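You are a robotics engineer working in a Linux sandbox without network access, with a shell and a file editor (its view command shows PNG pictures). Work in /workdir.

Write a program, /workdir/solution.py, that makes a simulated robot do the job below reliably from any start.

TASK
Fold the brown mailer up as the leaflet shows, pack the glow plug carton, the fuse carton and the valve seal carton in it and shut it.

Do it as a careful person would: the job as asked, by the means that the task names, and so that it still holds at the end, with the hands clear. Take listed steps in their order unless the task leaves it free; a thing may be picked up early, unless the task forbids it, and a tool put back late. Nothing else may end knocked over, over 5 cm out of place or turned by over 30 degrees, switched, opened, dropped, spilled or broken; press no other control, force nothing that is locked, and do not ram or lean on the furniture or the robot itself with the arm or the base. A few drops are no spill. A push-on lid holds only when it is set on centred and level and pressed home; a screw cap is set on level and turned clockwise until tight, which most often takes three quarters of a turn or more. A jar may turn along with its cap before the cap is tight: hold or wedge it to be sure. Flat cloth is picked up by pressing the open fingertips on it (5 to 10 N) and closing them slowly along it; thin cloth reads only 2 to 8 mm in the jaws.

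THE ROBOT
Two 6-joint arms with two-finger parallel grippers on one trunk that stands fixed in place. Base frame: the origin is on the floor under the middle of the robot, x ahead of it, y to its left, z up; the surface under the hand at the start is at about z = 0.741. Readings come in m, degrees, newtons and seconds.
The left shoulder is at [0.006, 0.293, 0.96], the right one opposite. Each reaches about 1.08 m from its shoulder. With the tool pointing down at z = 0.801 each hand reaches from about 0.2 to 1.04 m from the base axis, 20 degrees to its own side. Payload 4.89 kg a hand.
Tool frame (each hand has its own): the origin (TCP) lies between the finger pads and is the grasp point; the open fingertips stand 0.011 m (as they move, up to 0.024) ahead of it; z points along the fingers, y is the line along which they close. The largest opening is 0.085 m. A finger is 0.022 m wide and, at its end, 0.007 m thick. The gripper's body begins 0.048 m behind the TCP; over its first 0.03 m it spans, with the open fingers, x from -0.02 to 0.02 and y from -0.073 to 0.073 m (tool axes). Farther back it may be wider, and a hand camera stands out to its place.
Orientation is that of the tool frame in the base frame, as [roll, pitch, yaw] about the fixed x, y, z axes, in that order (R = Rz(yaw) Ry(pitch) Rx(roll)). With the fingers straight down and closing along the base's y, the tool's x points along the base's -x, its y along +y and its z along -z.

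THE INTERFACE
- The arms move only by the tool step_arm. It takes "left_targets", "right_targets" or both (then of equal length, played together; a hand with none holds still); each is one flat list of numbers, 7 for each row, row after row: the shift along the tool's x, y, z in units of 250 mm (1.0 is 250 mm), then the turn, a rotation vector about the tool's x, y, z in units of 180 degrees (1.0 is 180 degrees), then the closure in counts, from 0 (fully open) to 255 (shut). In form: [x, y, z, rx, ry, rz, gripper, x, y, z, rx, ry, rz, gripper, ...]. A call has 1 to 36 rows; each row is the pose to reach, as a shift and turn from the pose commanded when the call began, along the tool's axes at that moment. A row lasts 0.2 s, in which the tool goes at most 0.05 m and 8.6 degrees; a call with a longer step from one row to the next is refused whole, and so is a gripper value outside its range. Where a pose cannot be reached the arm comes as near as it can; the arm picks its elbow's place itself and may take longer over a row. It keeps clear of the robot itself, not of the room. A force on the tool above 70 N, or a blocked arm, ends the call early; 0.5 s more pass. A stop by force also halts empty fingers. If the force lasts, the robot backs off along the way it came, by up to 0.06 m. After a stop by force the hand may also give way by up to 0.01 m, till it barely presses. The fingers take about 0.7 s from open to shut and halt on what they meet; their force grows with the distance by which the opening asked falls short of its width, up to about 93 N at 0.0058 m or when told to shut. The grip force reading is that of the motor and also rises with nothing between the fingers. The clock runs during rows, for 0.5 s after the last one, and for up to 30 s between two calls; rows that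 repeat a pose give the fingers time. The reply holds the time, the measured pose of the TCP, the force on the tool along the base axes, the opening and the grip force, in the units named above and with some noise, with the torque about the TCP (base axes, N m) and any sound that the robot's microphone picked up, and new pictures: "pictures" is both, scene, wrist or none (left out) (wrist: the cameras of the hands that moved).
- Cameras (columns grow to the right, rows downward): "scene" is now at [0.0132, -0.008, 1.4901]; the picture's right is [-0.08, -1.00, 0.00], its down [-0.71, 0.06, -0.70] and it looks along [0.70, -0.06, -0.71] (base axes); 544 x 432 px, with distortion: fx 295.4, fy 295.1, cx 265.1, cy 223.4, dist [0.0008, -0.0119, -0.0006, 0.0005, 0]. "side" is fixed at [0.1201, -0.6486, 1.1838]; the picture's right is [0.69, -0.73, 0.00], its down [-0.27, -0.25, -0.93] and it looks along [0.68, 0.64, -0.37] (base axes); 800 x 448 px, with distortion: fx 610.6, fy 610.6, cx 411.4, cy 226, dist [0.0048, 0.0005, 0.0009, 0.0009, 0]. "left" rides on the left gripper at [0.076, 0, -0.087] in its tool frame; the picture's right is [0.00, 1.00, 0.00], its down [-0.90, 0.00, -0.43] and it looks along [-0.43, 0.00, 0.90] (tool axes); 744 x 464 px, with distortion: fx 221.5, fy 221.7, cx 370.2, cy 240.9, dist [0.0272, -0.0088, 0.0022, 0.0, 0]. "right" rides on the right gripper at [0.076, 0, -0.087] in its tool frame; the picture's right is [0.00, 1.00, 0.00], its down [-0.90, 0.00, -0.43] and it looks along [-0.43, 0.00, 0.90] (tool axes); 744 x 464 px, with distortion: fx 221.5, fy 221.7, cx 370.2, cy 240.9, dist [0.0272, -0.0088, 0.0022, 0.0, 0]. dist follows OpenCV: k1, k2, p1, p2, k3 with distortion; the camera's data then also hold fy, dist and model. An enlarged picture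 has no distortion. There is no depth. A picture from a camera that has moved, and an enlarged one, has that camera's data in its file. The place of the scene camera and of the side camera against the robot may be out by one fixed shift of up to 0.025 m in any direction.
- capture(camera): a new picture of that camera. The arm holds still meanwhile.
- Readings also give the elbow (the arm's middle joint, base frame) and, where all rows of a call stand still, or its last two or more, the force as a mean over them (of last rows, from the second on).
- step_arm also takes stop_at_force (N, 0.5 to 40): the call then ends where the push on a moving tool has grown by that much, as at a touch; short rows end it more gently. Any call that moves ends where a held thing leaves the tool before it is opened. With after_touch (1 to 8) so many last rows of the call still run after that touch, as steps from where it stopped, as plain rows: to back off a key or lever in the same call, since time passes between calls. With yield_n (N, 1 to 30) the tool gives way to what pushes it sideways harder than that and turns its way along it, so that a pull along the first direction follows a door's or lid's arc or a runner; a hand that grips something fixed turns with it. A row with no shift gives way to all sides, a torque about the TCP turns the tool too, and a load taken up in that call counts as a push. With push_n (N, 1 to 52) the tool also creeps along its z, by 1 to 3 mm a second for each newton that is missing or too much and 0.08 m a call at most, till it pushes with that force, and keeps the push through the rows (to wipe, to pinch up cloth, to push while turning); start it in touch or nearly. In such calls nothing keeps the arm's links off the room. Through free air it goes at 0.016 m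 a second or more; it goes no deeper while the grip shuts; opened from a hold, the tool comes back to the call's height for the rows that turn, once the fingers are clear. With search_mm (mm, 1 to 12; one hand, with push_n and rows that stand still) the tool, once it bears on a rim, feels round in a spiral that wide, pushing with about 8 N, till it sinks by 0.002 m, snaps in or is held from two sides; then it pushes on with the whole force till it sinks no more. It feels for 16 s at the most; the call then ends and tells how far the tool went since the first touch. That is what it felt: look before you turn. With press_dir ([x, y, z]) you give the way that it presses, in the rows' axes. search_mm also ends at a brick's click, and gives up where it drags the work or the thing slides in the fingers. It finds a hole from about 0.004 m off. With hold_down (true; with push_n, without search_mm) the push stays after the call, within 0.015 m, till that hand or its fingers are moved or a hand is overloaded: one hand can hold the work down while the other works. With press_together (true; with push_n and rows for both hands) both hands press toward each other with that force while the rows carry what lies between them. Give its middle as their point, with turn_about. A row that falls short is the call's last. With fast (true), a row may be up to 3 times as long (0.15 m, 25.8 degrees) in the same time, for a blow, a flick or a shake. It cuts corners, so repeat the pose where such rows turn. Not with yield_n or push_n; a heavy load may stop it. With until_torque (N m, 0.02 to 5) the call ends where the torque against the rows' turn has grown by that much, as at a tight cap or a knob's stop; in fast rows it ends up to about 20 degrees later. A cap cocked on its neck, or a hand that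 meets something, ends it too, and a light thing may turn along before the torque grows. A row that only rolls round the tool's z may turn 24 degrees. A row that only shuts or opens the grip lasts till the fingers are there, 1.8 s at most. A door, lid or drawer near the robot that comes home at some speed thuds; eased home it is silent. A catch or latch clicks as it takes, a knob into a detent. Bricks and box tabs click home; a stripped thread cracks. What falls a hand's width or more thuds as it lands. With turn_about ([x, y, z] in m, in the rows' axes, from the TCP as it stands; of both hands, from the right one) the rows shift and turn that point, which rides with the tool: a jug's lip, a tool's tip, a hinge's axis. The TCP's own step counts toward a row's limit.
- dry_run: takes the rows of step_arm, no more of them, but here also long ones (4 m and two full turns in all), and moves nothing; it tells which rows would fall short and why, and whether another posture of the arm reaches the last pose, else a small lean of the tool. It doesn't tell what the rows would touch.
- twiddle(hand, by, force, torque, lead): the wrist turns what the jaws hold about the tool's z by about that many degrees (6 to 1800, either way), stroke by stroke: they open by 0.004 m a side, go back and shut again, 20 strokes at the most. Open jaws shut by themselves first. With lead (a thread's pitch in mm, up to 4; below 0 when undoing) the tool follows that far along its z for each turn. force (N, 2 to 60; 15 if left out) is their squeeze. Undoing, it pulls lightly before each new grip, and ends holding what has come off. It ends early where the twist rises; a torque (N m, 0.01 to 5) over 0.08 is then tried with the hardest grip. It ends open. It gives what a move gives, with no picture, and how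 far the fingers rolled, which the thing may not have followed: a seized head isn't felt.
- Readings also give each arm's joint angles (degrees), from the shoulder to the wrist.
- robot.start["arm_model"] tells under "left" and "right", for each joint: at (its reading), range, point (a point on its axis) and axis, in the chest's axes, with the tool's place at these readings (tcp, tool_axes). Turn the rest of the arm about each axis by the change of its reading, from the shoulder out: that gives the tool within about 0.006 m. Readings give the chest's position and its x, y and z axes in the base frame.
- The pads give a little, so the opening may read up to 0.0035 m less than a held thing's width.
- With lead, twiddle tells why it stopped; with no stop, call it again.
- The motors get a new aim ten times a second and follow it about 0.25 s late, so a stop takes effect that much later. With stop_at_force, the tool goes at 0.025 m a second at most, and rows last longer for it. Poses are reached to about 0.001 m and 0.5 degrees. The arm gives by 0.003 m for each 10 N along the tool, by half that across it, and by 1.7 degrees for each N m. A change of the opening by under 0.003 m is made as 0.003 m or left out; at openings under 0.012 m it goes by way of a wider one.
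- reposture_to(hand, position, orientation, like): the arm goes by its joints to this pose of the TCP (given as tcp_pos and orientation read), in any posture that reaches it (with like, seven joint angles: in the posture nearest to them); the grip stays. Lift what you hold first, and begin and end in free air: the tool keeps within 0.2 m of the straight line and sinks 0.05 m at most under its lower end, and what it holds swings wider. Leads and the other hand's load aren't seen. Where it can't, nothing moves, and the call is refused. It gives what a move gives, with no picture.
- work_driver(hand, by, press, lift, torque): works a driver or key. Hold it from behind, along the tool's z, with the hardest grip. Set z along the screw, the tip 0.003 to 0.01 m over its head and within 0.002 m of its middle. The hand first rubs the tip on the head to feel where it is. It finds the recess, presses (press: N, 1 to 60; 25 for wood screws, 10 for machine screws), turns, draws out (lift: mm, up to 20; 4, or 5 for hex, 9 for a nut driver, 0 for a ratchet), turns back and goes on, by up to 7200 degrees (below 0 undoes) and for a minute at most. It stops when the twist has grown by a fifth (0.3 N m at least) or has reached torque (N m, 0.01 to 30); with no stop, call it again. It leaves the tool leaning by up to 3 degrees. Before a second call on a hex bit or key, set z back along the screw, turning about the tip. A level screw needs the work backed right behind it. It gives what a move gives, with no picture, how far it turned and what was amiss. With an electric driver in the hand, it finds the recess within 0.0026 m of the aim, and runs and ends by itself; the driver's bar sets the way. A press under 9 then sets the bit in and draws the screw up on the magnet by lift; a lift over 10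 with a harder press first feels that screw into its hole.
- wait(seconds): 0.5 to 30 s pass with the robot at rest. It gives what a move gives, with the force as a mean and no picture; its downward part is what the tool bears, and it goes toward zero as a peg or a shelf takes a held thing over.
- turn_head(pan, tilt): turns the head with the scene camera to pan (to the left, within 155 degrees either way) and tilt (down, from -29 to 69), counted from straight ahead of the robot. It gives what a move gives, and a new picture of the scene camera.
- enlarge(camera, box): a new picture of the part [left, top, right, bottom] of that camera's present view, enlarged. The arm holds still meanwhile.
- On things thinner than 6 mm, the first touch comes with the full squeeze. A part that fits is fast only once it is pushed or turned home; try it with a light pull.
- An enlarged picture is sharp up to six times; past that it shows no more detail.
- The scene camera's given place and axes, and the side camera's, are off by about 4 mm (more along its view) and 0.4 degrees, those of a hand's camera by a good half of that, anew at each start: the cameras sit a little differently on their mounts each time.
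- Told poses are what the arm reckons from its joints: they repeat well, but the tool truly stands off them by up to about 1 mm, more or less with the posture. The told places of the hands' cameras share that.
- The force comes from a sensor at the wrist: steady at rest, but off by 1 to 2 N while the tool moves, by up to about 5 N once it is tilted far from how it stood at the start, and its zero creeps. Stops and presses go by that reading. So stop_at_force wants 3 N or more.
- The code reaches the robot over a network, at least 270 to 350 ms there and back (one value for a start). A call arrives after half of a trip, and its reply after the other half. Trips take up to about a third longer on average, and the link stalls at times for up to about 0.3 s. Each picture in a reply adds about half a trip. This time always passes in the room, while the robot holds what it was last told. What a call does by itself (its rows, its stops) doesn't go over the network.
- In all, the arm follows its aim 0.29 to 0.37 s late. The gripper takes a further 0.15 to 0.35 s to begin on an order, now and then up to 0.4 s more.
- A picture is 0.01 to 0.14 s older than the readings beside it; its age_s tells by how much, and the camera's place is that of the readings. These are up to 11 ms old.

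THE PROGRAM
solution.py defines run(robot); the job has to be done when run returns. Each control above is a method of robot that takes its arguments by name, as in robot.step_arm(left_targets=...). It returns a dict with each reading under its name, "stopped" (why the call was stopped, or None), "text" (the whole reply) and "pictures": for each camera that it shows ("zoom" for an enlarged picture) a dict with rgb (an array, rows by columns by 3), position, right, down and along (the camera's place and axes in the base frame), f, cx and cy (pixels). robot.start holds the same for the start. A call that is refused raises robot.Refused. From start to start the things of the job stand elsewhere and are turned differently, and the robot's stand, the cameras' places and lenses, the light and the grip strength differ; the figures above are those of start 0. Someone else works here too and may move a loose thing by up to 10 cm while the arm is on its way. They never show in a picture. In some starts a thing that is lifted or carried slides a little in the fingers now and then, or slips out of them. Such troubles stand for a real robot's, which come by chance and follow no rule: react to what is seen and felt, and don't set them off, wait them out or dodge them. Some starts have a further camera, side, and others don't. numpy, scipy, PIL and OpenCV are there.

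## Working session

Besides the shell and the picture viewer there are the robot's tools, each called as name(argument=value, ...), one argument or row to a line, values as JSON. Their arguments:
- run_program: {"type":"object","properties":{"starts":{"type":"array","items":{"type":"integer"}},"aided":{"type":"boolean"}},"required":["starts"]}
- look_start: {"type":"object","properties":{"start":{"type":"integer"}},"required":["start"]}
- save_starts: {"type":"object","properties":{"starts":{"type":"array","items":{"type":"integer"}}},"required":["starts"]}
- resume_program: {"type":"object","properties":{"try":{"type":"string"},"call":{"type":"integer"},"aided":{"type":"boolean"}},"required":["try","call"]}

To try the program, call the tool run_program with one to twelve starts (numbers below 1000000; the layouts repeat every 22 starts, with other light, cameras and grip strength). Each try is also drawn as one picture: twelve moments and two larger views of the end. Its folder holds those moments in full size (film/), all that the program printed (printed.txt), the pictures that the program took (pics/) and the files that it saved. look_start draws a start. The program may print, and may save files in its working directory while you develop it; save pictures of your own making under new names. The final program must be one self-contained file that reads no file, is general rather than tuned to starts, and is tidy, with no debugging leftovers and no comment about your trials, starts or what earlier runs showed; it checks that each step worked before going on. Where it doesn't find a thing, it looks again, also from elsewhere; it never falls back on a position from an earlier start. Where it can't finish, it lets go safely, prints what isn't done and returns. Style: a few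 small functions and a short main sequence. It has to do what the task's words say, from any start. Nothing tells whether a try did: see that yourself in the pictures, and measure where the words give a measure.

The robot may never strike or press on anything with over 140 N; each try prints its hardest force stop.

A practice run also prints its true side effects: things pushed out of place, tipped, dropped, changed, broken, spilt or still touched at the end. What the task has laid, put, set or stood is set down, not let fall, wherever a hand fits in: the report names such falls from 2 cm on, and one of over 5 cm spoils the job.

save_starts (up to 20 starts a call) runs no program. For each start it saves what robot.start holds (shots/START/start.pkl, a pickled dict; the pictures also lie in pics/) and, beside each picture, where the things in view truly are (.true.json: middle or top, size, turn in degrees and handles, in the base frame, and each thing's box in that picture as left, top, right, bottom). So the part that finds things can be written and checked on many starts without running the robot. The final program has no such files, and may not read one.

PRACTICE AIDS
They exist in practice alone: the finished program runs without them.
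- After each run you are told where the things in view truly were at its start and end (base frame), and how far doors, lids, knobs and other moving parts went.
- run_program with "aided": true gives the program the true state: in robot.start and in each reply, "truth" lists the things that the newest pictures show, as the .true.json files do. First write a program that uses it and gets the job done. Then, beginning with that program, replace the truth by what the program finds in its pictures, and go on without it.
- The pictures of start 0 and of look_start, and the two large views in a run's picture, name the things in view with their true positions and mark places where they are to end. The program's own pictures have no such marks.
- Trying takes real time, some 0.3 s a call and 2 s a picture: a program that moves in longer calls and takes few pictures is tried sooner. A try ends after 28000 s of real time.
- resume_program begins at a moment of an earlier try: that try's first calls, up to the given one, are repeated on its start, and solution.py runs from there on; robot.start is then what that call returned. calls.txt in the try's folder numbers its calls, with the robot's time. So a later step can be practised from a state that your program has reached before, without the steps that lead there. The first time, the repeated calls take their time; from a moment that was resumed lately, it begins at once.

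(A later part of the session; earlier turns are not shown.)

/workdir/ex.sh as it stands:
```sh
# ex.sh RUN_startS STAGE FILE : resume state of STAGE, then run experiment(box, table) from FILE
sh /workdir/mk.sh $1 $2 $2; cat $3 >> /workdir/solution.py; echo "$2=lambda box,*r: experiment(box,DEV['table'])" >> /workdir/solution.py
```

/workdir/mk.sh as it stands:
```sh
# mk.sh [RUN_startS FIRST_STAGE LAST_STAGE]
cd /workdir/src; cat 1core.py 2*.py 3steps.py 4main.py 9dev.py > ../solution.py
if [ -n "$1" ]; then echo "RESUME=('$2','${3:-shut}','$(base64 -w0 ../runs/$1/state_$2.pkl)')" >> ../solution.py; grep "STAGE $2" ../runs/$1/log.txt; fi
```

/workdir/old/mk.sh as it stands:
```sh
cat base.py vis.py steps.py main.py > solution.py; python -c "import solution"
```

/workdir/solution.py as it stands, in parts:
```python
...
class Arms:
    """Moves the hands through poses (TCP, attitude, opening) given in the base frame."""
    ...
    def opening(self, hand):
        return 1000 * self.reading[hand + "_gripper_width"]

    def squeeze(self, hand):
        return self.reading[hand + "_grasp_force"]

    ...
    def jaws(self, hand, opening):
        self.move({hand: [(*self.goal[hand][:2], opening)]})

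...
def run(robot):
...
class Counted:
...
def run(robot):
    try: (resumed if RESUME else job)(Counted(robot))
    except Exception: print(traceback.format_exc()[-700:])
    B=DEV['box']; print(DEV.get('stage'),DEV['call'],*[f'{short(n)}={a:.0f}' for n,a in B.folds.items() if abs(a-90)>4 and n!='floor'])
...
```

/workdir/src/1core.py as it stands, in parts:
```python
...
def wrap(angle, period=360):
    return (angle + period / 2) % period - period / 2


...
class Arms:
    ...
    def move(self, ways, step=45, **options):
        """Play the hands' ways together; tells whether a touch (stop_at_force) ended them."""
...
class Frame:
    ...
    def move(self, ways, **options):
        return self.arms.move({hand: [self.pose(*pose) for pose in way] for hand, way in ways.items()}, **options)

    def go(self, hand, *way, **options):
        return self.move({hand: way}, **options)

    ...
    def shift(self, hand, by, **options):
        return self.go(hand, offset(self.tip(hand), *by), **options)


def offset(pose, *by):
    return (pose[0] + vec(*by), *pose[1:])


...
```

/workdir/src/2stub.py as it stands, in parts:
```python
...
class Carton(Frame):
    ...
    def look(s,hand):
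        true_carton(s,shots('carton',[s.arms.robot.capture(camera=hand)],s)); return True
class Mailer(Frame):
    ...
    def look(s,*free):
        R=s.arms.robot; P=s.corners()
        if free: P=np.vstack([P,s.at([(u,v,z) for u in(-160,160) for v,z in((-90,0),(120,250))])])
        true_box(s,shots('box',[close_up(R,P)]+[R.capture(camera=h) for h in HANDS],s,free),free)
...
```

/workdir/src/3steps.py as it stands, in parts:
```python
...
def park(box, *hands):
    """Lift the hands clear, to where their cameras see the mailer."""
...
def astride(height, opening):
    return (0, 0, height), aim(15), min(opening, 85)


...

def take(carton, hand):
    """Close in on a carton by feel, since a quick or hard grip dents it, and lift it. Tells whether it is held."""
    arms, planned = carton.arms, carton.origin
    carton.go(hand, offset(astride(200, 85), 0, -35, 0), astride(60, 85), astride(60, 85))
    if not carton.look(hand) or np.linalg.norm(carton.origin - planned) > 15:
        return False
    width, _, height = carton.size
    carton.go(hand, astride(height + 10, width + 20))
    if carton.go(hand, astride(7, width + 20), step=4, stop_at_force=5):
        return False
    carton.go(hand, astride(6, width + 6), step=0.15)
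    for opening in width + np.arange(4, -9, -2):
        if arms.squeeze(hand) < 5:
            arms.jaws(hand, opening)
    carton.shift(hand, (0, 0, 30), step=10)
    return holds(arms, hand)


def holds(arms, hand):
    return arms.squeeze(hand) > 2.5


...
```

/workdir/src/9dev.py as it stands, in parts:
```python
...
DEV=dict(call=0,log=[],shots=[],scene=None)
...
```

resume_program(
  try="runs/044_start21",
  call=20,
  aided=true,
)

```text
start 21: the program ran to its end; ended at 153 s after 66 calls; force stops 0; side effects: none; picture: runs/045_start21/film.png
truly, at the start (base frame, m): brown mailer middle [0.759, -0.09, 0.746], turned -64.0 degrees; glow plug carton middle [0.7, 0.256, 0.754], turned -106.0 degrees; brown mailer inside top [0.762, -0.088, 0.748], turned -64.0 degrees; fuse carton middle [0.728, -0.357, 0.752], turned -170.0 degrees; valve seal carton middle [1.036, -0.225, 0.753], turned -25.0 degrees; brown mailer right front ear middle [0.73, -0.237, 0.746], turned to -0.0 degrees (shut 90.0, open 0.0); brown mailer left inner wall middle [0.668, 0.097, 0.746], turned to 0.0 degrees (shut 90.0, open 0.0); brown mailer left wall top middle [0.684, 0.064, 0.746], turned to 0.0 degrees (shut 90.0, open 0.0); brown mailer left front ear middle [0.626, -0.021, 0.746], turned to -0.0 degrees (shut 90.0, open 0.0); brown mailer right inner wall middle [0.849, -0.278, 0.746], turned to 0.0 degrees (shut 90.0, open 0.0); brown mailer left outer wall middle [0.701, 0.03, 0.746], turned to -0.0 degrees (shut 90.0, open 0.0); brown mailer right wall top middle [0.833, -0.244, 0.746], turned to 0.0 degrees (shut 90.0, open 0.0); brown mailer right outer wall middle [0.816, -0.21, 0.746], turned to -0.0 degrees (shut 90.0, open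 0.0); brown mailer front wall middle [0.677, -0.13, 0.746], turned to 0.0 degrees (shut 90.0, open 0.0); brown mailer left back ear middle [0.787, 0.057, 0.746], turned to 0.0 degrees (shut 90.0, open 0.0)
truly, at the end (base frame, m): brown mailer middle [0.759, -0.09, 0.747], turned -64.0 degrees; glow plug carton middle [0.701, 0.256, 0.754], turned -106.0 degrees; brown mailer inside top [0.762, -0.088, 0.748], turned -64.0 degrees; fuse carton middle [0.729, -0.357, 0.752], turned -170.0 degrees; valve seal carton middle [1.036, -0.225, 0.753], turned -25.0 degrees; brown mailer left inner wall middle [0.668, 0.097, 0.747], turned to -0.0 degrees (shut 90.0, open 0.0); brown mailer left wall top middle [0.684, 0.064, 0.747], turned to -0.0 degrees (shut 90.0, open 0.0); brown mailer right front ear middle [0.73, -0.237, 0.747], turned to 0.0 degrees (shut 90.0, open 0.0); brown mailer left back ear middle [0.787, 0.057, 0.747], turned to 0.0 degrees (shut 90.0, open 0.0); brown mailer left outer wall middle [0.701, 0.03, 0.747], turned to 0.0 degrees (shut 90.0, open 0.0); brown mailer right inner wall middle [0.849, -0.278, 0.747], turned to -0.0 degrees (shut 90.0, open 0.0); brown mailer right wall top middle [0.833, -0.244, 0.747], turned to -0.0 degrees (shut 90.0, open 0.0); brown mailer right outer wall middle [0.816, -0.21, 0.747], turned to 0.0 degrees (shut 90.0, open 0.0); brown mailer left lid wing middle [0.872, 0.09, 0.747], turned to 0.0 degrees (shut 90.0, open 0.0); brown mailer left front ear middle [0.626, -0.021, 0.747], turned to 0.0 degrees (shut 90.0, open 0.0); brown mailer front wall middle [0.677, -0.129, 0.747], turned to 0.0 degrees (shut 90.0, open 0.0)
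truly, parts that move: brown mailer right front ear turns from 90 (shut) to 0 (open) degrees: -0 at the start, -0 to -0 on the way, 0 at the end; brown mailer left inner wall turns from 90 (shut) to 0 (open) degrees: 0 at the start, 0 to 0 on the way, -0 at the end; brown mailer left wall top turns from 90 (shut) to 0 (open) degrees: 0 at the start, 0 to 0 on the way, -0 at the end; brown mailer left front ear turns from 90 (shut) to 0 (open) degrees: -0 at the start, -0 to -0 on the way, 0 at the end; brown mailer right inner wall turns from 90 (shut) to 0 (open) degrees: 0 at the start, 0 to 0 on the way, -0 at the end; brown mailer left outer wall turns from 90 (shut) to 0 (open) degrees: -0 at the start, -0 to -0 on the way, 0 at the end; brown mailer right wall top turns from 90 (shut) to 0 (open) degrees: 0 at the start, 0 to 0 on the way, -0 at the end; brown mailer right outer wall turns from 90 (shut) to 0 (open) degrees: -0 at the start, -0 to -0 on the way, 0 at the end
fuse
[45. 71. 15.]
2.0: (5.4 g0) 2.2 g0.1
1.3: (5.4 g0) 1.4 g0.0
0.7: (4.3 g0) 0.1 g0.0
0.0: (4.3 g0) 0.1 g0.1
-0.7: (3.3 g0) -0.2 g2.5
-1.3: (2.7 g0) -0.2 g5.4
-2.0: (2.2 g0) -0.5 g6.5
-2.7: (2.2 g0) -0.5 g11.2
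-3.3: (-0.5 g12) -0.5 g11.6
-4.0: (-0.5 g12) -2.1 g13.4
-4.7: (0.1 g0) -2.1 g13.6
-5.3: (-2.1 g14) -2.1 g13.6
-6.0: (-2.1 g14) -3.4 g14.6
-6.7: (-3.4 g15) -3.4 g14.9
glow plug
[28. 98. 17.]
2.0: (7.2 g0) 2.4 g0.0
1.3: (5.3 g0) 1.1 g0.1
0.7: (4.3 g0) 0.5 g0.1
0.0: (3.2 g0) 0.5 g0.0
-0.7: (3.2 g0) -0.5 g2.2
-1.3: (2.7 g0) -0.5 g4.6
-2.0: (2.4 g0) -0.5 g6.9
-2.7: (2.1 g0) -0.8 g12.9
-3.3: (-0.8 g13) -0.8 g12.8
-4.0: (-0.8 g13) -2.1 g14.5
-4.7: (-2.1 g14) -2.1 g14.4
-5.3: (-2.1 g14) -2.7 g16.6
-6.0: (-2.7 g17) -2.7 g16.2
-6.7: (-2.7 g16) -3.7 g18.5
None 86 fw=0 bw=0 l=0 tf=0 lfe=0 lbe=0 low=0 lwt=-0 liw=-0 llw=0 rfe=0 rbe=0 row=0 rwt=-0 riw=-0 rlw=0
```

```bash
cd /workdir && cat > raw.sh <<'E'
# raw.sh FILE : run experiment(arms) from FILE with nothing else
sh /workdir/mk.sh; cat $1 >> /workdir/solution.py; echo "def run(robot): experiment(Arms(Counted(robot)))" >> /workdir/solution.py
E
cat > tmp/e2.py <<'E'
def experiment(arms):
    h='right'; print(arms.reading['text'][-400:])
    def show(t): print(t,f"{arms.reading['clock']:.2f} w{arms.opening(h):.1f} g{arms.squeeze(h):.1f}",'CRACK'*('crack' in arms.reading['text']),arms.reading['stopped'] or '')
    arms.robot.capture(camera=h)
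    for o in (52,48,51,47.33,50.67,46.67,50,46,49.67,45.33,49,44.67):
        arms.jaws(h,o); show(o)
E
sh raw.sh tmp/e2.py; sed -n '262,270p' runs/044_start21/calls.txt | cut -c1-200; grep -h "grip_wall" runs/044_start21/log.txt | cut -c1-120
```

```text
262 565.3 s step_arm
263 566.6 s step_arm
264 568.5 s step_arm
265 570.4 s step_arm
266 571.6 s step_arm
267 573.8 s step_arm
268 575.1 s step_arm
269 576.4 s step_arm
270 578.3 s step_arm
224 491s grip_wall<close_sides | r [ 95.5 -32.7  89.6] F[ 1 -1  1] w30.4 g0
225 493s grip_wall<close_sides | r [ 95.3 -26.1  36.5] F[ 1 -1  0] w30.4 g0
226 495s grip_wall<close_sides | r [ 95.4 -25.9  34.6] F[0 0 3] w9.6 g42
```

resume_program(
  try="runs/044_start21",
  call=266,
)

```text
start 21: the program ran to its end; ended at 596 s after 14 calls; force stops 0; side effects: post seals broken; picture: runs/046_start21/film.png
truly, at the start (base frame, m): brown mailer middle [0.759, -0.09, 0.746], turned -64.0 degrees; glow plug carton middle [0.7, 0.256, 0.754], turned -106.0 degrees; brown mailer inside top [0.762, -0.088, 0.748], turned -64.0 degrees; fuse carton middle [0.728, -0.357, 0.752], turned -170.0 degrees; valve seal carton middle [1.036, -0.225, 0.753], turned -25.0 degrees; brown mailer right front ear middle [0.73, -0.237, 0.746], turned to -0.0 degrees (shut 90.0, open 0.0); brown mailer left inner wall middle [0.668, 0.097, 0.746], turned to 0.0 degrees (shut 90.0, open 0.0); brown mailer left wall top middle [0.684, 0.064, 0.746], turned to 0.0 degrees (shut 90.0, open 0.0); brown mailer left front ear middle [0.626, -0.021, 0.746], turned to -0.0 degrees (shut 90.0, open 0.0); brown mailer right inner wall middle [0.849, -0.278, 0.746], turned to 0.0 degrees (shut 90.0, open 0.0); brown mailer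 left outer wall middle [0.701, 0.03, 0.746], turned to -0.0 degrees (shut 90.0, open 0.0); brown mailer right wall top middle [0.833, -0.244, 0.746], turned to 0.0 degrees (shut 90.0, open 0.0); brown mailer right outer wall middle [0.816, -0.21, 0.746], turned to -0.0 degrees (shut 90.0, open 0.0); brown mailer front wall middle [0.677, -0.13, 0.746], turned to 0.0 degrees (shut 90.0, open 0.0); brown mailer left back ear middle [0.787, 0.057, 0.746], turned to 0.0 degrees (shut 90.0, open 0.0)
truly, at the end (base frame, m): brown mailer middle [0.724, -0.069, 0.746], turned -90.0 degrees; glow plug carton middle [0.7, 0.256, 0.754], turned -106.0 degrees; brown mailer inside top [0.728, -0.069, 0.748], turned -90.0 degrees; fuse carton middle [0.733, -0.39, 0.752], turned -180.0 degrees; valve seal carton middle [0.853, -0.391, 0.753], turned 0.0 degrees; brown mailer right lid wing middle [0.781, -0.182, 0.87], turned to 0.8 degrees (shut 90.0, open 0.0); brown mailer right back ear middle [0.755, -0.164, 0.78], turned to 89.5 degrees (shut 90.0, open 0.0); brown mailer right outer wall middle [0.724, -0.168, 0.781], turned to 89.6 degrees (shut 90.0, open 0.0); brown mailer right inner wall middle [0.724, -0.16, 0.782], turned to 93.3 degrees (shut 90.0, open 0.0); brown mailer right wall top middle [0.724, -0.164, 0.816], turned to 86.1 degrees (shut 90.0, open 0.0); brown mailer right front ear middle [0.692, -0.164, 0.78], turned to 89.5 degrees (shut 90.0, open 0.0); brown mailer back wall middle [0.781, -0.069, 0.781], turned to 89.2 degrees (shut 90.0, open 0.0); brown mailer lid middle [0.782, -0.069, 0.87], turned to 0.7 degrees (shut 90.0, open 0.0); brown mailer left lid wing middle [0.782, 0.043, 0.87], turned to -0.4 degrees (shut 90.0, open 0.0); brown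 mailer left wall top middle [0.724, 0.026, 0.816], turned to 87.7 degrees (shut 90.0, open 0.0); brown mailer front wall middle [0.667, -0.069, 0.781], turned to 89.2 degrees (shut 90.0, open 0.0)
truly, parts that move: brown mailer right front ear turns from 90 (shut) to 0 (open) degrees: -0 at the start, -0 to 152 on the way, 89.5 at the end; brown mailer left inner wall turns from 90 (shut) to 0 (open) degrees: 0 at the start, 0 to 109.2 on the way, 91.7 at the end; brown mailer left wall top turns from 90 (shut) to 0 (open) degrees: 0 at the start, 0 to 88.5 on the way, 87.7 at the end; brown mailer left front ear turns from 90 (shut) to 0 (open) degrees: -0 at the start, -0 to 150.8 on the way, 89.5 at the end; brown mailer right inner wall turns from 90 (shut) to 0 (open) degrees: 0 at the start, 0 to 110.6 on the way, 93.3 at the end; brown mailer left outer wall turns from 90 (shut) to 0 (open) degrees: -0 at the start, -0 to 90.1 on the way, 89.6 at the end; brown mailer right wall top turns from 90 (shut) to 0 (open) degrees: 0 at the start, 0 to 88.4 on the way, 86.1 at the end; brown mailer right outer wall turns from 90 (shut) to 0 (open) degrees: -0 at the start, -0 to 90.2 on the way, 89.6 at the end
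49, -0.75, 0.72]
right_ft_torque: [0.1, -0.08, 0.03]
right_gripper_width: 0.0483
right_grasp_force: 0.1
right_joint angles: [-8.2, 49.2, 0.0, 81.9, 145.8, 88.3, -8.0]
right_elbow: [0.3799, -0.4591, 1.2379]
right joints allow a turn about the tool's z of: [180.0, -160.0]
chest position: [-0.0, 0.0001, 0.96]
chest axes: [[1.0, 0.0, 0.0], [0.0, 1.0, 0.0], [0.0, 0.0, 1.0]]
head pan, tilt: [-5.8, 32.3]
52 574.00 w52.5 g0.1  
48 575.70 w48.3 g0.0  
51 577.60 w51.5 g0.0  
47.33 579.60 w47.7 g0.1  
50.67 581.60 w50.4 g0.1  
46.67 583.50 w46.7 g0.8  
50 585.50 w50.9 g0.0  
46 587.00 w46.7 g0.9  
49.67 588.90 w49.6 g0.0  
45.33 592.40 w45.1 g0.1  
49 594.40 w49.3 g0.0  
44.67 595.80 w45.1 g0.1
```

```bash
cd /workdir && cat > tmp/e2.py <<'E'
def experiment(arms):
    h='right'
    def show(t): print(t,f"{arms.reading['clock']:.2f} w{arms.opening(h):.1f} g{arms.squeeze(h):.1f}",'CRACK'*('crack' in arms.reading['text']),arms.reading['stopped'] or '')
    r=arms.robot.capture(camera=h); print([t for t in r['truth'] if 'seal' in t['name']])
    for o in (52,48,51,47.33,50.67,46.67):
        arms.jaws(h,o); show(o)
    for i in range(4): arms.reading=arms.robot.wait(seconds=0.5); show('wait')
E
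sh raw.sh tmp/e2.py; ls runs/046_start21/pics
```

```text
315_right.json
315_right.png
```

resume_program(
  try="runs/044_start21",
  call=266,
  aided=true,
)

```text
start 21: the program ran to its end; ended at 589 s after 11 calls; force stops 0; side effects: post seals is still touched; picture: runs/047_start21/film.png
truly, at the start (base frame, m): brown mailer middle [0.759, -0.09, 0.746], turned -64.0 degrees; glow plug carton middle [0.7, 0.256, 0.754], turned -106.0 degrees; brown mailer inside top [0.762, -0.088, 0.748], turned -64.0 degrees; fuse carton middle [0.728, -0.357, 0.752], turned -170.0 degrees; valve seal carton middle [1.036, -0.225, 0.753], turned -25.0 degrees; brown mailer right front ear middle [0.73, -0.237, 0.746], turned to -0.0 degrees (shut 90.0, open 0.0); brown mailer left inner wall middle [0.668, 0.097, 0.746], turned to 0.0 degrees (shut 90.0, open 0.0); brown mailer left wall top middle [0.684, 0.064, 0.746], turned to 0.0 degrees (shut 90.0, open 0.0); brown mailer left front ear middle [0.626, -0.021, 0.746], turned to -0.0 degrees (shut 90.0, open 0.0); brown mailer right inner wall middle [0.849, -0.278, 0.746], turned to 0.0 degrees (shut 90.0, open 0.0); brown mailer left outer wall middle [0.701, 0.03, 0.746], turned to -0.0 degrees (shut 90.0, open 0.0); brown mailer right wall top middle [0.833, -0.244, 0.746], turned to 0.0 degrees (shut 90.0, open 0.0); brown mailer right outer wall middle [0.816, -0.21, 0.746], turned to -0.0 degrees (shut 90.0, open 0.0); brown mailer front wall middle [0.677, -0.13, 0.746], turned to 0.0 degrees (shut 90.0, open 0.0); brown mailer left back ear middle [0.787, 0.057, 0.746], turned to 0.0 degrees (shut 90.0, open 0.0)
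truly, at the end (base frame, m): brown mailer middle [0.724, -0.069, 0.746], turned -90.0 degrees; glow plug carton middle [0.7, 0.256, 0.754], turned -106.0 degrees; brown mailer inside top [0.728, -0.069, 0.748], turned -90.0 degrees; fuse carton middle [0.733, -0.39, 0.752], turned -180.0 degrees; valve seal carton middle [0.853, -0.391, 0.753], turned 0.0 degrees; brown mailer right lid wing middle [0.781, -0.182, 0.87], turned to 0.8 degrees (shut 90.0, open 0.0); brown mailer right back ear middle [0.755, -0.164, 0.78], turned to 89.5 degrees (shut 90.0, open 0.0); brown mailer right outer wall middle [0.724, -0.168, 0.781], turned to 89.6 degrees (shut 90.0, open 0.0); brown mailer right inner wall middle [0.724, -0.16, 0.782], turned to 93.3 degrees (shut 90.0, open 0.0); brown mailer right wall top middle [0.724, -0.164, 0.816], turned to 86.1 degrees (shut 90.0, open 0.0); brown mailer back wall middle [0.781, -0.069, 0.781], turned to 89.2 degrees (shut 90.0, open 0.0); brown mailer lid middle [0.782, -0.069, 0.87], turned to 0.7 degrees (shut 90.0, open 0.0); brown mailer left lid wing middle [0.782, 0.043, 0.87], turned to -0.4 degrees (shut 90.0, open 0.0); brown mailer left wall top middle [0.724, 0.026, 0.816], turned to 87.7 degrees (shut 90.0, open 0.0); brown mailer front wall middle [0.667, -0.069, 0.781], turned to 89.2 degrees (shut 90.0, open 0.0); brown mailer tuck flap middle [0.782, -0.069, 0.956], turned to 0.1 degrees (shut 90.0, open 0.0)
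truly, parts that move: brown mailer right front ear turns from 90 (shut) to 0 (open) degrees: -0 at the start, -0 to -0 on the way, -0 at the end; brown mailer left inner wall turns from 90 (shut) to 0 (open) degrees: 0 at the start, 0 to 0 on the way, 0 at the end; brown mailer left wall top turns from 90 (shut) to 0 (open) degrees: 0 at the start, 0 to 87.7 on the way, 87.7 at the end; brown mailer left front ear turns from 90 (shut) to 0 (open) degrees: -0 at the start, -0 to -0 on the way, -0 at the end; brown mailer right inner wall turns from 90 (shut) to 0 (open) degrees: 0 at the start, 0 to 93.3 on the way, 93.3 at the end; brown mailer left outer wall turns from 90 (shut) to 0 (open) degrees: -0 at the start, -0 to -0 on the way, -0 at the end; brown mailer right wall top turns from 90 (shut) to 0 (open) degrees: 0 at the start, 0 to 86.1 on the way, 86.1 at the end; brown mailer right outer wall turns from 90 (shut) to 0 (open) degrees: -0 at the start, -0 to 89.6 on the way, 89.6 at the end
[{'name': 'valve seal carton', 'centre': [0.853, -0.391, 0.753], 'size': [0.06, 0.049, 0.017], 'yaw': 0.0, 'tilt': 0, 'foot_top_z': [0.745, 0.762]}]
52 574.00 w52.5 g0.1  
48 575.70 w48.3 g0.0  
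51 577.60 w51.5 g0.1  
47.33 579.60 w47.7 g0.0  
50.67 581.60 w50.4 g0.1  
46.67 583.50 w46.7 g0.5  
wait 584.90 w46.7 g1.1  
wait 586.40 w46.7 g1.0  
wait 587.80 w46.7 g1.5  
wait 589.20 w46.7 g1.5
```

```bash
cd /workdir && python -c "
import cv2
a=cv2.imread('runs/046_start21/pics/315_right.png')[180:420,250:500]; cv2.imwrite('tmp/a.png',cv2.resize(a,None,fx=3,fy=3,interpolation=cv2.INTER_CUBIC))"
```

```text
(no output)
```

View /workdir/tmp/a.png

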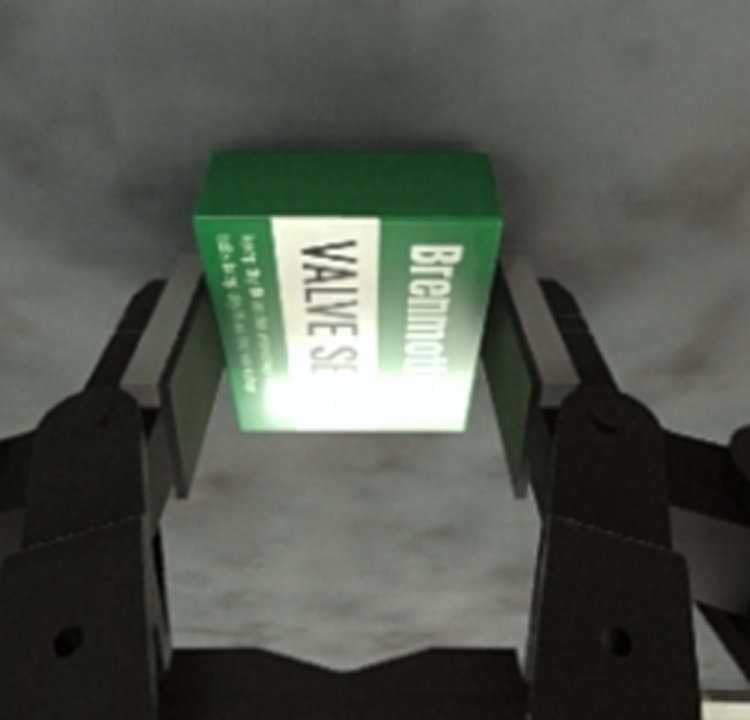

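```bash
cd /workdir && cat > tmp/e2.py <<'E'
def experiment(arms):
    h='right'; t=[arms.reading['clock']]
    def show(x):
        t.append(arms.reading['clock']); print(x,f"{t[-1]-t[-2]:.1f}s w{arms.opening(h):.1f} g{arms.squeeze(h):.1f}",'CRACK'*('crack' in arms.reading['text']),'stop'*bool(arms.reading['stopped']),end=' | ')
    def moving(o,dz):
        p,R,_=arms.goal[h]; arms.move({h:[(p+(0,0,dz),R,o)]}); show(o)
    for o in (46,45.33,44.67,44,45.33,45,46):
        moving(50,-1); moving(o,1); arms.reading=arms.robot.wait(seconds=1.5); show('wait'); print()
    for o in (44,44.67,45.33,46):
        arms.jaws(h,50); show(50); arms.jaws(h,o); show(o); print()
E
sh raw.sh tmp/e2.py; grep -B3 -A2 "g6[0-9]" runs/041_start17/log.txt runs/042_start17/log.txt | grep take | cut -c1-260
```

```text
(no output)
```

resume_program(
  try="runs/044_start21",
  call=266,
)

```text
start 21: the program ran to its end; ended at 628 s after 29 calls; force stops 0; side effects: post seals broken; picture: runs/048_start21/film.png
truly, at the start (base frame, m): brown mailer middle [0.759, -0.09, 0.746], turned -64.0 degrees; glow plug carton middle [0.7, 0.256, 0.754], turned -106.0 degrees; brown mailer inside top [0.762, -0.088, 0.748], turned -64.0 degrees; fuse carton middle [0.728, -0.357, 0.752], turned -170.0 degrees; valve seal carton middle [1.036, -0.225, 0.753], turned -25.0 degrees; brown mailer right front ear middle [0.73, -0.237, 0.746], turned to -0.0 degrees (shut 90.0, open 0.0); brown mailer left inner wall middle [0.668, 0.097, 0.746], turned to 0.0 degrees (shut 90.0, open 0.0); brown mailer left wall top middle [0.684, 0.064, 0.746], turned to 0.0 degrees (shut 90.0, open 0.0); brown mailer left front ear middle [0.626, -0.021, 0.746], turned to -0.0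 degrees (shut 90.0, open 0.0); brown mailer right inner wall middle [0.849, -0.278, 0.746], turned to 0.0 degrees (shut 90.0, open 0.0); brown mailer left outer wall middle [0.701, 0.03, 0.746], turned to -0.0 degrees (shut 90.0, open 0.0); brown mailer right wall top middle [0.833, -0.244, 0.746], turned to 0.0 degrees (shut 90.0, open 0.0); brown mailer right outer wall middle [0.816, -0.21, 0.746], turned to -0.0 degrees (shut 90.0, open 0.0); brown mailer front wall middle [0.677, -0.13, 0.746], turned to 0.0 degrees (shut 90.0, open 0.0); brown mailer left back ear middle [0.787, 0.057, 0.746], turned to 0.0 degrees (shut 90.0, open 0.0)
truly, at the end (base frame, m): brown mailer middle [0.724, -0.069, 0.746], turned -90.0 degrees; glow plug carton middle [0.7, 0.256, 0.754], turned -106.0 degrees; brown mailer inside top [0.728, -0.069, 0.748], turned -90.0 degrees; fuse carton middle [0.733, -0.39, 0.752], turned -180.0 degrees; valve seal carton middle [0.853, -0.391, 0.753], turned 0.0 degrees; brown mailer right lid wing middle [0.781, -0.182, 0.87], turned to 0.8 degrees (shut 90.0, open 0.0); brown mailer right back ear middle [0.755, -0.164, 0.78], turned to 89.5 degrees (shut 90.0, open 0.0); brown mailer right outer wall middle [0.724, -0.168, 0.781], turned to 89.6 degrees (shut 90.0, open 0.0); brown mailer right inner wall middle [0.724, -0.16, 0.782], turned to 93.3 degrees (shut 90.0, open 0.0); brown mailer right wall top middle [0.724, -0.164, 0.816], turned to 86.1 degrees (shut 90.0, open 0.0); brown mailer back wall middle [0.781, -0.069, 0.781], turned to 89.2 degrees (shut 90.0, open 0.0); brown mailer lid middle [0.782, -0.069, 0.87], turned to 0.7 degrees (shut 90.0, open 0.0); brown mailer left lid wing middle [0.782, 0.043, 0.87], turned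 to -0.4 degrees (shut 90.0, open 0.0); brown mailer left wall top middle [0.724, 0.026, 0.816], turned to 87.7 degrees (shut 90.0, open 0.0); brown mailer front wall middle [0.667, -0.069, 0.781], turned to 89.2 degrees (shut 90.0, open 0.0); brown mailer tuck flap middle [0.782, -0.069, 0.956], turned to 0.1 degrees (shut 90.0, open 0.0)
truly, parts that move: brown mailer right front ear turns from 90 (shut) to 0 (open) degrees: -0 at the start, -0 to -0 on the way, -0 at the end; brown mailer left inner wall turns from 90 (shut) to 0 (open) degrees: 0 at the start, 0 to 0 on the way, 0 at the end; brown mailer left wall top turns from 90 (shut) to 0 (open) degrees: 0 at the start, 0 to 87.7 on the way, 87.7 at the end; brown mailer left front ear turns from 90 (shut) to 0 (open) degrees: -0 at the start, -0 to -0 on the way, -0 at the end; brown mailer right inner wall turns from 90 (shut) to 0 (open) degrees: 0 at the start, 0 to 93.3 on the way, 93.3 at the end; brown mailer left outer wall turns from 90 (shut) to 0 (open) degrees: -0 at the start, -0 to -0 on the way, -0 at the end; brown mailer right wall top turns from 90 (shut) to 0 (open) degrees: 0 at the start, 0 to 86.1 on the way, 86.1 at the end; brown mailer right outer wall turns from 90 (shut) to 0 (open) degrees: -0 at the start, -0 to 89.6 on the way, 89.6 at the end
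50 1.2s w48.3 g0.1   | 46 2.0s w46.4 g4.5   | wait 2.4s w46.4 g4.1   | 
50 2.0s w49.9 g0.0   | 45.33 1.9s w46.1 g6.7   | wait 2.5s w46.1 g5.9   | 
50 1.9s w49.6 g0.1   | 44.67 2.0s w46.1 g6.5   | wait 2.4s w46.1 g6.8   | 
50 2.0s w50.9 g0.2   | 44 1.9s w40.0 g0.1 CRACK  | wait 2.4s w44.0 g0.1   | 
50 1.9s w49.9 g0.1   | 45.33 2.0s w45.1 g0.1   | wait 2.3s w44.8 g0.0   | 
50 1.9s w49.9 g0.0   | 45 2.0s w45.1 g0.1   | wait 2.4s w44.8 g0.2   | 
50 1.9s w49.9 g0.0   | 46 1.9s w46.1 g0.0   | wait 2.3s w46.1 g0.1   | 
50 2.1s w49.9 g0.0   | 44 1.5s w44.0 g0.1   | 
50 1.4s w49.9 g0.0   | 44.67 1.6s w45.1 g0.0   | 
50 1.7s w49.9 g0.0   | 45.33 1.6s w44.8 g0.1   | 
50 1.6s w49.9 g0.0   | 46 1.9s w46.1 g0.1   |
```

```bash
cd /workdir && cat > tmp/e1.py <<'E'
def experiment(box,table):
    arms=box.arms; C={'right':box.cartons[1],'left':box.cartons[2]}
    for hand,carton in C.items():
        carton.yaw=-90+wrap(carton.yaw+90,180)
        width,_,height=carton.size
        carton.go(hand, astride(200, 85), astride(60, 85), astride(height+10,width+20))
        carton.go(hand, astride(7, width + 20), step=4)
        carton.go(hand, astride(6, width + 8), step=0.15)
    def both(d): arms.move({h:[(*arms.goal[h][:2],c.size[0]+d)] for h,c in C.items()})
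    for s in (1/3,2/3,1,4/3,5/3,2,7/3,8/3,3):
        out={h:[] for h in C}
        for i in range(16):
            both(4-s); both(-s)
            for h,c in C.items():
                d=arms.opening(h)-c.size[0]
                out[h].append(f"{arms.squeeze(h):.0f}"+(f'({d:.1f})' if abs(d+0.3)>0.75 else '')+'C'*('crack' in arms.reading['text'])+'S'*bool(arms.reading['stopped']))
        print(f'{s:.1f}',*out['right'],'|',*out['left'])
E
sh ex.sh 044_start21 clear_way tmp/e1.py
```

```text
20 ==== STAGE clear_way
```

resume_program(
  try="runs/044_start21",
  call=20,
)

```text
start 21: the program ran to its end; ended at 563 s after 296 calls; force stops 0; side effects: post glow broken; post fuses broken; picture: runs/049_start21/film.png
truly, at the start (base frame, m): brown mailer middle [0.759, -0.09, 0.746], turned -64.0 degrees; glow plug carton middle [0.7, 0.256, 0.754], turned -106.0 degrees; brown mailer inside top [0.762, -0.088, 0.748], turned -64.0 degrees; fuse carton middle [0.728, -0.357, 0.752], turned -170.0 degrees; valve seal carton middle [1.036, -0.225, 0.753], turned -25.0 degrees; brown mailer right front ear middle [0.73, -0.237, 0.746], turned to -0.0 degrees (shut 90.0, open 0.0); brown mailer left inner wall middle [0.668, 0.097, 0.746], turned to 0.0 degrees (shut 90.0, open 0.0); brown mailer left wall top middle [0.684, 0.064, 0.746], turned to 0.0 degrees (shut 90.0, open 0.0); brown mailer left front ear middle [0.626, -0.021, 0.746], turned to -0.0 degrees (shut 90.0, open 0.0); brown mailer right inner wall middle [0.849, -0.278, 0.746], turned to 0.0 degrees (shut 90.0, open 0.0); brown mailer left outer wall middle [0.701, 0.03, 0.746], turned to -0.0 degrees (shut 90.0, open 0.0); brown mailer right wall top middle [0.833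, -0.244, 0.746], turned to 0.0 degrees (shut 90.0, open 0.0); brown mailer right outer wall middle [0.816, -0.21, 0.746], turned to -0.0 degrees (shut 90.0, open 0.0); brown mailer front wall middle [0.677, -0.13, 0.746], turned to 0.0 degrees (shut 90.0, open 0.0); brown mailer left back ear middle [0.787, 0.057, 0.746], turned to 0.0 degrees (shut 90.0, open 0.0)
truly, at the end (base frame, m): brown mailer middle [0.759, -0.09, 0.747], turned -64.0 degrees; glow plug carton middle [0.7, 0.256, 0.754], turned -106.0 degrees; brown mailer inside top [0.762, -0.088, 0.748], turned -64.0 degrees; fuse carton middle [0.73, -0.357, 0.752], turned -170.0 degrees; valve seal carton middle [1.036, -0.225, 0.753], turned -25.0 degrees; brown mailer right front ear middle [0.73, -0.237, 0.747], turned to 0.0 degrees (shut 90.0, open 0.0); brown mailer right inner wall middle [0.849, -0.278, 0.747], turned to -0.0 degrees (shut 90.0, open 0.0); brown mailer left inner wall middle [0.668, 0.097, 0.747], turned to -0.0 degrees (shut 90.0, open 0.0); brown mailer right wall top middle [0.833, -0.244, 0.747], turned to -0.0 degrees (shut 90.0, open 0.0); brown mailer right outer wall middle [0.816, -0.21, 0.747], turned to 0.0 degrees (shut 90.0, open 0.0); brown mailer left wall top middle [0.684, 0.064, 0.747], turned to -0.0 degrees (shut 90.0, open 0.0); brown mailer left back ear middle [0.787, 0.057, 0.747], turned to 0.0 degrees (shut 90.0, open 0.0); brown mailer left outer wall middle [0.701, 0.03, 0.747], turned to 0.0 degrees (shut 90.0, open 0.0); brown mailer front wall middle [0.677, -0.129, 0.747], turned to 0.0 degrees (shut 90.0, open 0.0); brown mailer left lid wing middle [0.872, 0.09, 0.747], turned to 0.0 degrees (shut 90.0, open 0.0); brown mailer right back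 ear middle [0.892, -0.159, 0.747], turned to 0.0 degrees (shut 90.0, open 0.0)
truly, parts that move: brown mailer right front ear turns from 90 (shut) to 0 (open) degrees: -0 at the start, -0 to -0 on the way, 0 at the end; brown mailer left inner wall turns from 90 (shut) to 0 (open) degrees: 0 at the start, 0 to 0 on the way, -0 at the end; brown mailer left wall top turns from 90 (shut) to 0 (open) degrees: 0 at the start, 0 to 0 on the way, -0 at the end; brown mailer left front ear turns from 90 (shut) to 0 (open) degrees: -0 at the start, -0 to -0 on the way, 0 at the end; brown mailer right inner wall turns from 90 (shut) to 0 (open) degrees: 0 at the start, 0 to 0 on the way, -0 at the end; brown mailer left outer wall turns from 90 (shut) to 0 (open) degrees: -0 at the start, -0 to -0 on the way, 0 at the end; brown mailer right wall top turns from 90 (shut) to 0 (open) degrees: 0 at the start, 0 to 0 on the way, -0 at the end; brown mailer right outer wall turns from 90 (shut) to 0 (open) degrees: -0 at the start, -0 to -0 on the way, 0 at the end
0.3 3 2 0 0 1 2 2 1 1 0 4 2 1 0 1 3 | 2 1 0 0 0 0 0 0 0 0 0 0 0 0 0 0
0.7 2 1 4 2 1 4 3 2 1 4 2 1 4 2 1 1 | 3 2 1 1 0 0 0 4 2 1 0 0 0 0 4 2
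1.0 4 3 5 2 5 2 5 13 2 2 3 2 1 4 2 2 | 5 2 1 5 2 5 2 1 4 2 6 3 1 5 2 6
1.3 4 3 5 3 5 13(-1.5) 2 1 4 2 1 4 3 1 4 2 | 7 0(-1.1) 0(-1.1) 0(-1.1) 0(-1.1) 0(-1.1) 0(-1.1) 0(-1.1) 0(-1.1) 0(-1.1) 0(-1.1) 0(-1.1) 0(-1.1) 0(-1.1) 0(-1.1) 0(-1.1)
1.7 5 0 0 0 0 0 1(-1.8) 0 0 0 0 0 0 0 0 0 | 0(-2.1) 0(-2.1) 0(-1.1) 0(-1.1) 0(-1.1) 0(-1.1) 0(-1.1) 0(-1.1) 0(-2.1) 0(-2.1) 0(-2.1) 0(-2.1) 0(-2.1) 0(-2.1) 0(-2.1) 0(-2.1)
2.0 0(-2.1) 0(-2.1) 0(-2.1) 0(-2.1) 0(-2.1) 0(-2.1) 0(-2.1) 0(-2.1) 0(-2.1) 0(-2.1) 0(-2.1) 0(-2.1) 0(-2.1) 0(-2.1) 0(-2.1) 0(-2.1) | 0(-2.1) 0(-2.1) 0(-2.1) 0(-2.1) 0(-2.1) 0(-2.1) 0(-2.1) 0(-2.1) 0(-2.1) 0(-2.1) 0(-2.1) 0(-2.1) 0(-2.1) 0(-2.1) 0(-2.1) 0(-2.1)
2.3 0(-2.1) 0(-2.1) 0(-2.1) 0(-2.1) 0(-2.1) 0(-2.1) 0(-2.1) 0(-2.1) 0(-2.1) 0(-2.1) 0(-2.1) 0(-2.1) 0(-2.1) 0(-2.1) 0(-2.1) 0(-2.1) | 0(-2.1) 0(-2.1) 0(-2.1) 0(-2.1) 0(-2.1) 0(-2.1) 0(-2.1) 0(-2.1) 0(-2.1) 0(-2.1) 0(-2.1) 0(-2.1) 0(-2.1) 0(-2.1) 0(-2.1) 0(-2.1)
2.7 0(-2.1) 0(-2.1) 0(-2.1) 0(-2.1) 0(-2.1) 0(-2.1) 0(-2.1) 0(-2.1) 0(-2.1) 0(-2.1) 0(-2.1) 0(-2.1) 0(-2.1) 0(-2.1) 0(-2.1) 0(-2.1) | 0(-2.7) 0(-2.7) 0(-2.7) 0(-2.7) 0(-2.7) 0(-2.7) 0(-2.7) 0(-2.7) 0(-2.7) 0(-2.7) 0(-2.7) 0(-2.7) 0(-2.7) 0(-2.7) 0(-2.7) 0(-2.7)
3.0 0(-3.1) 0(-3.1) 0(-3.1) 0(-3.1) 0(-3.1) 0(-3.1) 0(-3.1) 0(-3.1) 0(-3.1) 0(-3.1) 0(-3.1) 0(-3.1) 0(-3.1) 0(-3.1) 0(-3.1) 0(-3.1) | 0(-2.7) 0(-2.7) 0(-2.7) 0(-2.7) 0(-2.7) 0(-2.7) 0(-2.7) 0(-2.7) 0(-2.7) 0(-2.7) 0(-2.7) 0(-2.7) 0(-2.7) 0(-2.7) 0(-2.7) 0(-2.7)
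None 316 fw=0 bw=0 l=0 tf=0 lfe=0 lbe=0 low=0 lwt=-0 liw=-0 llw=0 rfe=0 rbe=0 row=0 rwt=-0 riw=-0 rlw=0
```

```bash
cd /workdir && python - <<'E'
s=open('tmp/e1.py').read()
s=s[:s.index('    def both')]+'''    def both(d): arms.move({h:[(*arms.goal[h][:2],c.size[0]+d)] for h,c in C.items()})
    for s in (4/3,5/3,2,7/3,8/3):
        out={h:[] for h in C}
        for i in range(12):
            both(8); both(3-s); t=arms.reading['clock']; before={h:arms.opening(h) for h in C}
            both(3-s-5/3)
            for h,c in C.items():
                d=arms.opening(h)-c.size[0]
                out[h].append('-' if before[h]-arms.opening(h)<0.1 and arms.squeeze(h)<1 else f"{arms.squeeze(h):.0f}"+(f'({d:.1f})' if abs(d+0.3)>0.75 else '')+'C'*('crack' in arms.reading['text'])+'S'*bool(arms.reading['stopped']))
        print(f'{s:.1f}',*out['right'],'|',*out['left'])
'''
open('tmp/e1.py','w').write(s)
E
sh ex.sh 044_start21 clear_way tmp/e1.py; awk '{printf "%.1f ", $2-p; p=$2} NR%32==28 {print ""}' runs/049_start21/calls.txt | head -7
```

```text
20 ==== STAGE clear_way
2.3 0.4 0.6 0.5 3.4 2.9 1.4 1.2 1.6 3.6 0.6 0.5 0.6 4.2 0.4 0.7 4.0 0.3 0.5 0.5 4.2 2.0 3.7 4.7 2.0 2.3 1.6 1.4 
1.6 1.9 2.1 1.6 1.9 1.7 2.1 1.6 1.9 1.4 1.6 1.6 1.9 1.5 1.9 1.7 1.9 1.7 2.0 1.7 2.1 1.5 1.9 1.7 1.9 1.5 1.8 1.7 1.9 1.6 2.0 1.4 
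1.7 2.2 1.9 1.7 1.9 1.6 2.0 1.6 1.9 1.8 2.0 1.6 1.9 1.7 1.6 1.6 2.0 1.6 2.1 1.4 2.0 1.5 2.0 1.4 1.9 1.7 2.0 1.6 2.2 1.7 2.0 1.9 
1.9 1.6 2.0 1.7 1.9 1.7 2.0 1.4 2.0 1.6 1.9 1.5 1.9 1.9 1.3 2.2 1.9 1.7 1.8 1.7 1.9 1.6 2.0 1.4 2.0 1.9 1.9 1.5 2.0 1.9 1.9 1.7 
1.9 2.1 1.2 2.0 2.1 1.9 1.5 2.0 2.2 1.9 1.8 1.7 1.7 1.9 1.6 2.0 1.4 2.0 1.6 1.9 2.1 1.9 2.2 1.9 1.6 1.9 1.7 1.9 2.1 1.9 1.5 1.9 
1.9 1.6 2.3 1.4 1.6 1.7 1.9 1.6 1.9 1.7 2.1 1.5 1.9 1.7 1.4 1.6 1.9 1.7 1.6 1.7 1.5 1.8 1.4 2.1 1.7 1.5 1.6 1.6 1.6 1.4 1.7 2.1 
2.3 1.9 1.7 2.1 1.5 2.3 1.4 1.9 1.5 2.0 1.5 1.9 1.7 2.0 1.5 1.9 1.6 1.9 1.4 2.0 1.5 1.9 1.6 1.9 1.7 1.9 1.5 1.9 1.6 2.0 1.6 1.9 
```

resume_program(
  try="runs/044_start21",
  call=20,
)

```text
start 21: the program ran to its end; ended at 333 s after 187 calls; force stops 0; side effects: post fuses broken; picture: runs/050_start21/film.png
truly, at the start (base frame, m): brown mailer middle [0.759, -0.09, 0.746], turned -64.0 degrees; glow plug carton middle [0.7, 0.256, 0.754], turned -106.0 degrees; brown mailer inside top [0.762, -0.088, 0.748], turned -64.0 degrees; fuse carton middle [0.728, -0.357, 0.752], turned -170.0 degrees; valve seal carton middle [1.036, -0.225, 0.753], turned -25.0 degrees; brown mailer right front ear middle [0.73, -0.237, 0.746], turned to -0.0 degrees (shut 90.0, open 0.0); brown mailer left inner wall middle [0.668, 0.097, 0.746], turned to 0.0 degrees (shut 90.0, open 0.0); brown mailer left wall top middle [0.684, 0.064, 0.746], turned to 0.0 degrees (shut 90.0, open 0.0); brown mailer left front ear middle [0.626, -0.021, 0.746], turned to -0.0 degrees (shut 90.0, open 0.0); brown mailer right inner wall middle [0.849, -0.278, 0.746], turned to 0.0 degrees (shut 90.0, open 0.0); brown mailer left outer wall middle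 [0.701, 0.03, 0.746], turned to -0.0 degrees (shut 90.0, open 0.0); brown mailer right wall top middle [0.833, -0.244, 0.746], turned to 0.0 degrees (shut 90.0, open 0.0); brown mailer right outer wall middle [0.816, -0.21, 0.746], turned to -0.0 degrees (shut 90.0, open 0.0); brown mailer front wall middle [0.677, -0.13, 0.746], turned to 0.0 degrees (shut 90.0, open 0.0); brown mailer left back ear middle [0.787, 0.057, 0.746], turned to 0.0 degrees (shut 90.0, open 0.0)
truly, at the end (base frame, m): brown mailer middle [0.759, -0.09, 0.747], turned -64.0 degrees; glow plug carton middle [0.7, 0.256, 0.754], turned -106.0 degrees; brown mailer inside top [0.762, -0.088, 0.748], turned -64.0 degrees; fuse carton middle [0.729, -0.357, 0.752], turned -170.0 degrees; valve seal carton middle [1.036, -0.225, 0.753], turned -25.0 degrees; brown mailer right front ear middle [0.73, -0.237, 0.747], turned to 0.0 degrees (shut 90.0, open 0.0); brown mailer right inner wall middle [0.849, -0.278, 0.747], turned to -0.0 degrees (shut 90.0, open 0.0); brown mailer left inner wall middle [0.668, 0.097, 0.747], turned to -0.0 degrees (shut 90.0, open 0.0); brown mailer right wall top middle [0.833, -0.244, 0.747], turned to -0.0 degrees (shut 90.0, open 0.0); brown mailer right outer wall middle [0.816, -0.21, 0.747], turned to 0.0 degrees (shut 90.0, open 0.0); brown mailer left wall top middle [0.684, 0.064, 0.747], turned to -0.0 degrees (shut 90.0, open 0.0); brown mailer left back ear middle [0.787, 0.057, 0.747], turned to 0.0 degrees (shut 90.0, open 0.0); brown mailer left outer wall middle [0.701, 0.03, 0.747], turned to 0.0 degrees (shut 90.0, open 0.0); brown mailer front wall middle [0.677, -0.129, 0.747], turned to 0.0 degrees (shut 90.0, open 0.0); brown mailer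 left lid wing middle [0.872, 0.09, 0.747], turned to 0.0 degrees (shut 90.0, open 0.0); brown mailer right back ear middle [0.892, -0.159, 0.747], turned to 0.0 degrees (shut 90.0, open 0.0)
truly, parts that move: brown mailer right front ear turns from 90 (shut) to 0 (open) degrees: -0 at the start, -0 to -0 on the way, 0 at the end; brown mailer left inner wall turns from 90 (shut) to 0 (open) degrees: 0 at the start, 0 to 0 on the way, -0 at the end; brown mailer left wall top turns from 90 (shut) to 0 (open) degrees: 0 at the start, 0 to 0 on the way, -0 at the end; brown mailer left front ear turns from 90 (shut) to 0 (open) degrees: -0 at the start, -0 to -0 on the way, 0 at the end; brown mailer right inner wall turns from 90 (shut) to 0 (open) degrees: 0 at the start, 0 to 0 on the way, -0 at the end; brown mailer left outer wall turns from 90 (shut) to 0 (open) degrees: -0 at the start, -0 to -0 on the way, 0 at the end; brown mailer right wall top turns from 90 (shut) to 0 (open) degrees: 0 at the start, 0 to 0 on the way, -0 at the end; brown mailer right outer wall turns from 90 (shut) to 0 (open) degrees: -0 at the start, -0 to -0 on the way, 0 at the end
1.3 - - - - - - - - - - - - | - - 0(1.1) - - - - - - - - -
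1.7 - - - - - - - - - - - - | - - - - 6 - - - - - - -
2.0 6 - - - - - - - - - - - | 7 - - - - - - - - - - -
2.3 8 8 8 8 8 8 8 8 8 8 8 8 | 8 8 8 8 8 8 8 8 9 8 8 8
2.7 0(-1.5) - - - - - - - - - - - | - - - - - - - - - - - -
None 207 fw=0 bw=0 l=0 tf=0 lfe=0 lbe=0 low=0 lwt=-0 liw=-0 llw=0 rfe=0 rbe=0 row=0 rwt=-0 riw=-0 rlw=0
```

```bash
cd /workdir && python - <<'E'
p='src/3steps.py'; s=open(p).read()
a=s.index('def take(carton, hand)'); b=s.index('def holds(')
s=s[:a]+'''def close_gently(arms, hand):
    """Close in by feel, with the jaws' smallest stroke: asked for much less than its width, they crush a carton."""
    free = arms.opening(hand)
    for _ in range(14):
        arms.move({hand: [(*arms.goal[hand][:2], free + extra) for extra in (5, 1.4, -0.5)]})
        free = min(free, arms.opening(hand))
        if arms.squeeze(hand) > 4.5:
            return


def take(carton, hand):
    """Look at a carton from close by, grip it and lift it. Tells whether it is held."""
    arms, planned = carton.arms, carton.origin
    carton.go(hand, offset(astride(200, 85), 0, -35, 0), astride(60, 85), astride(60, 85))
    if not carton.look(hand) or np.linalg.norm(carton.origin - planned) > 15:
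        return False
    width, _, height = carton.size
    carton.go(hand, astride(height + 10, width + 20))
    if carton.go(hand, astride(7, width + 20), step=4, stop_at_force=5):
        return False
    carton.go(hand, astride(6, width + 7), step=0.15)
    close_gently(arms, hand)
    carton.shift(hand, (0, 0, 30), step=10)
    return holds(arms, hand)


'''+s[b:]
s=s.replace("return arms.squeeze(hand) > 2.5","return arms.squeeze(hand) > 1.5")
open(p,'w').write(s)
E
cat > tmp/e1.py <<'E'
def experiment(box,table):
    arms=box.arms; C={'right':box.cartons[1],'left':box.cartons[2]}; rng=np.random.default_rng(0)
    for hand,carton in C.items():
        carton.yaw=-90+wrap(carton.yaw+90,180)
        width,_,height=carton.size
        carton.go(hand, astride(200, 85), astride(60, 85), astride(height+10,width+20))
        for i in range(22):
            carton.go(hand, offset(astride(6, width + rng.uniform(4,8)),rng.uniform(-1,1),0,0), step=4); c=DEV['call']
            close_gently(arms,hand); n=DEV['call']-c; g=arms.squeeze(hand)
            carton.shift(hand,(0,0,20),step=10)
            print(f"{n}:{g:.0f}>{arms.squeeze(hand):.0f}({arms.opening(hand)-width:.1f})",end=' ')
            carton.shift(hand,(0,0,-20),step=10)
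        print(); arms.jaws(hand,80); park(box,hand)
E
sh ex.sh 044_start21 clear_way tmp/e1.py
```

```text
20 ==== STAGE clear_way
```

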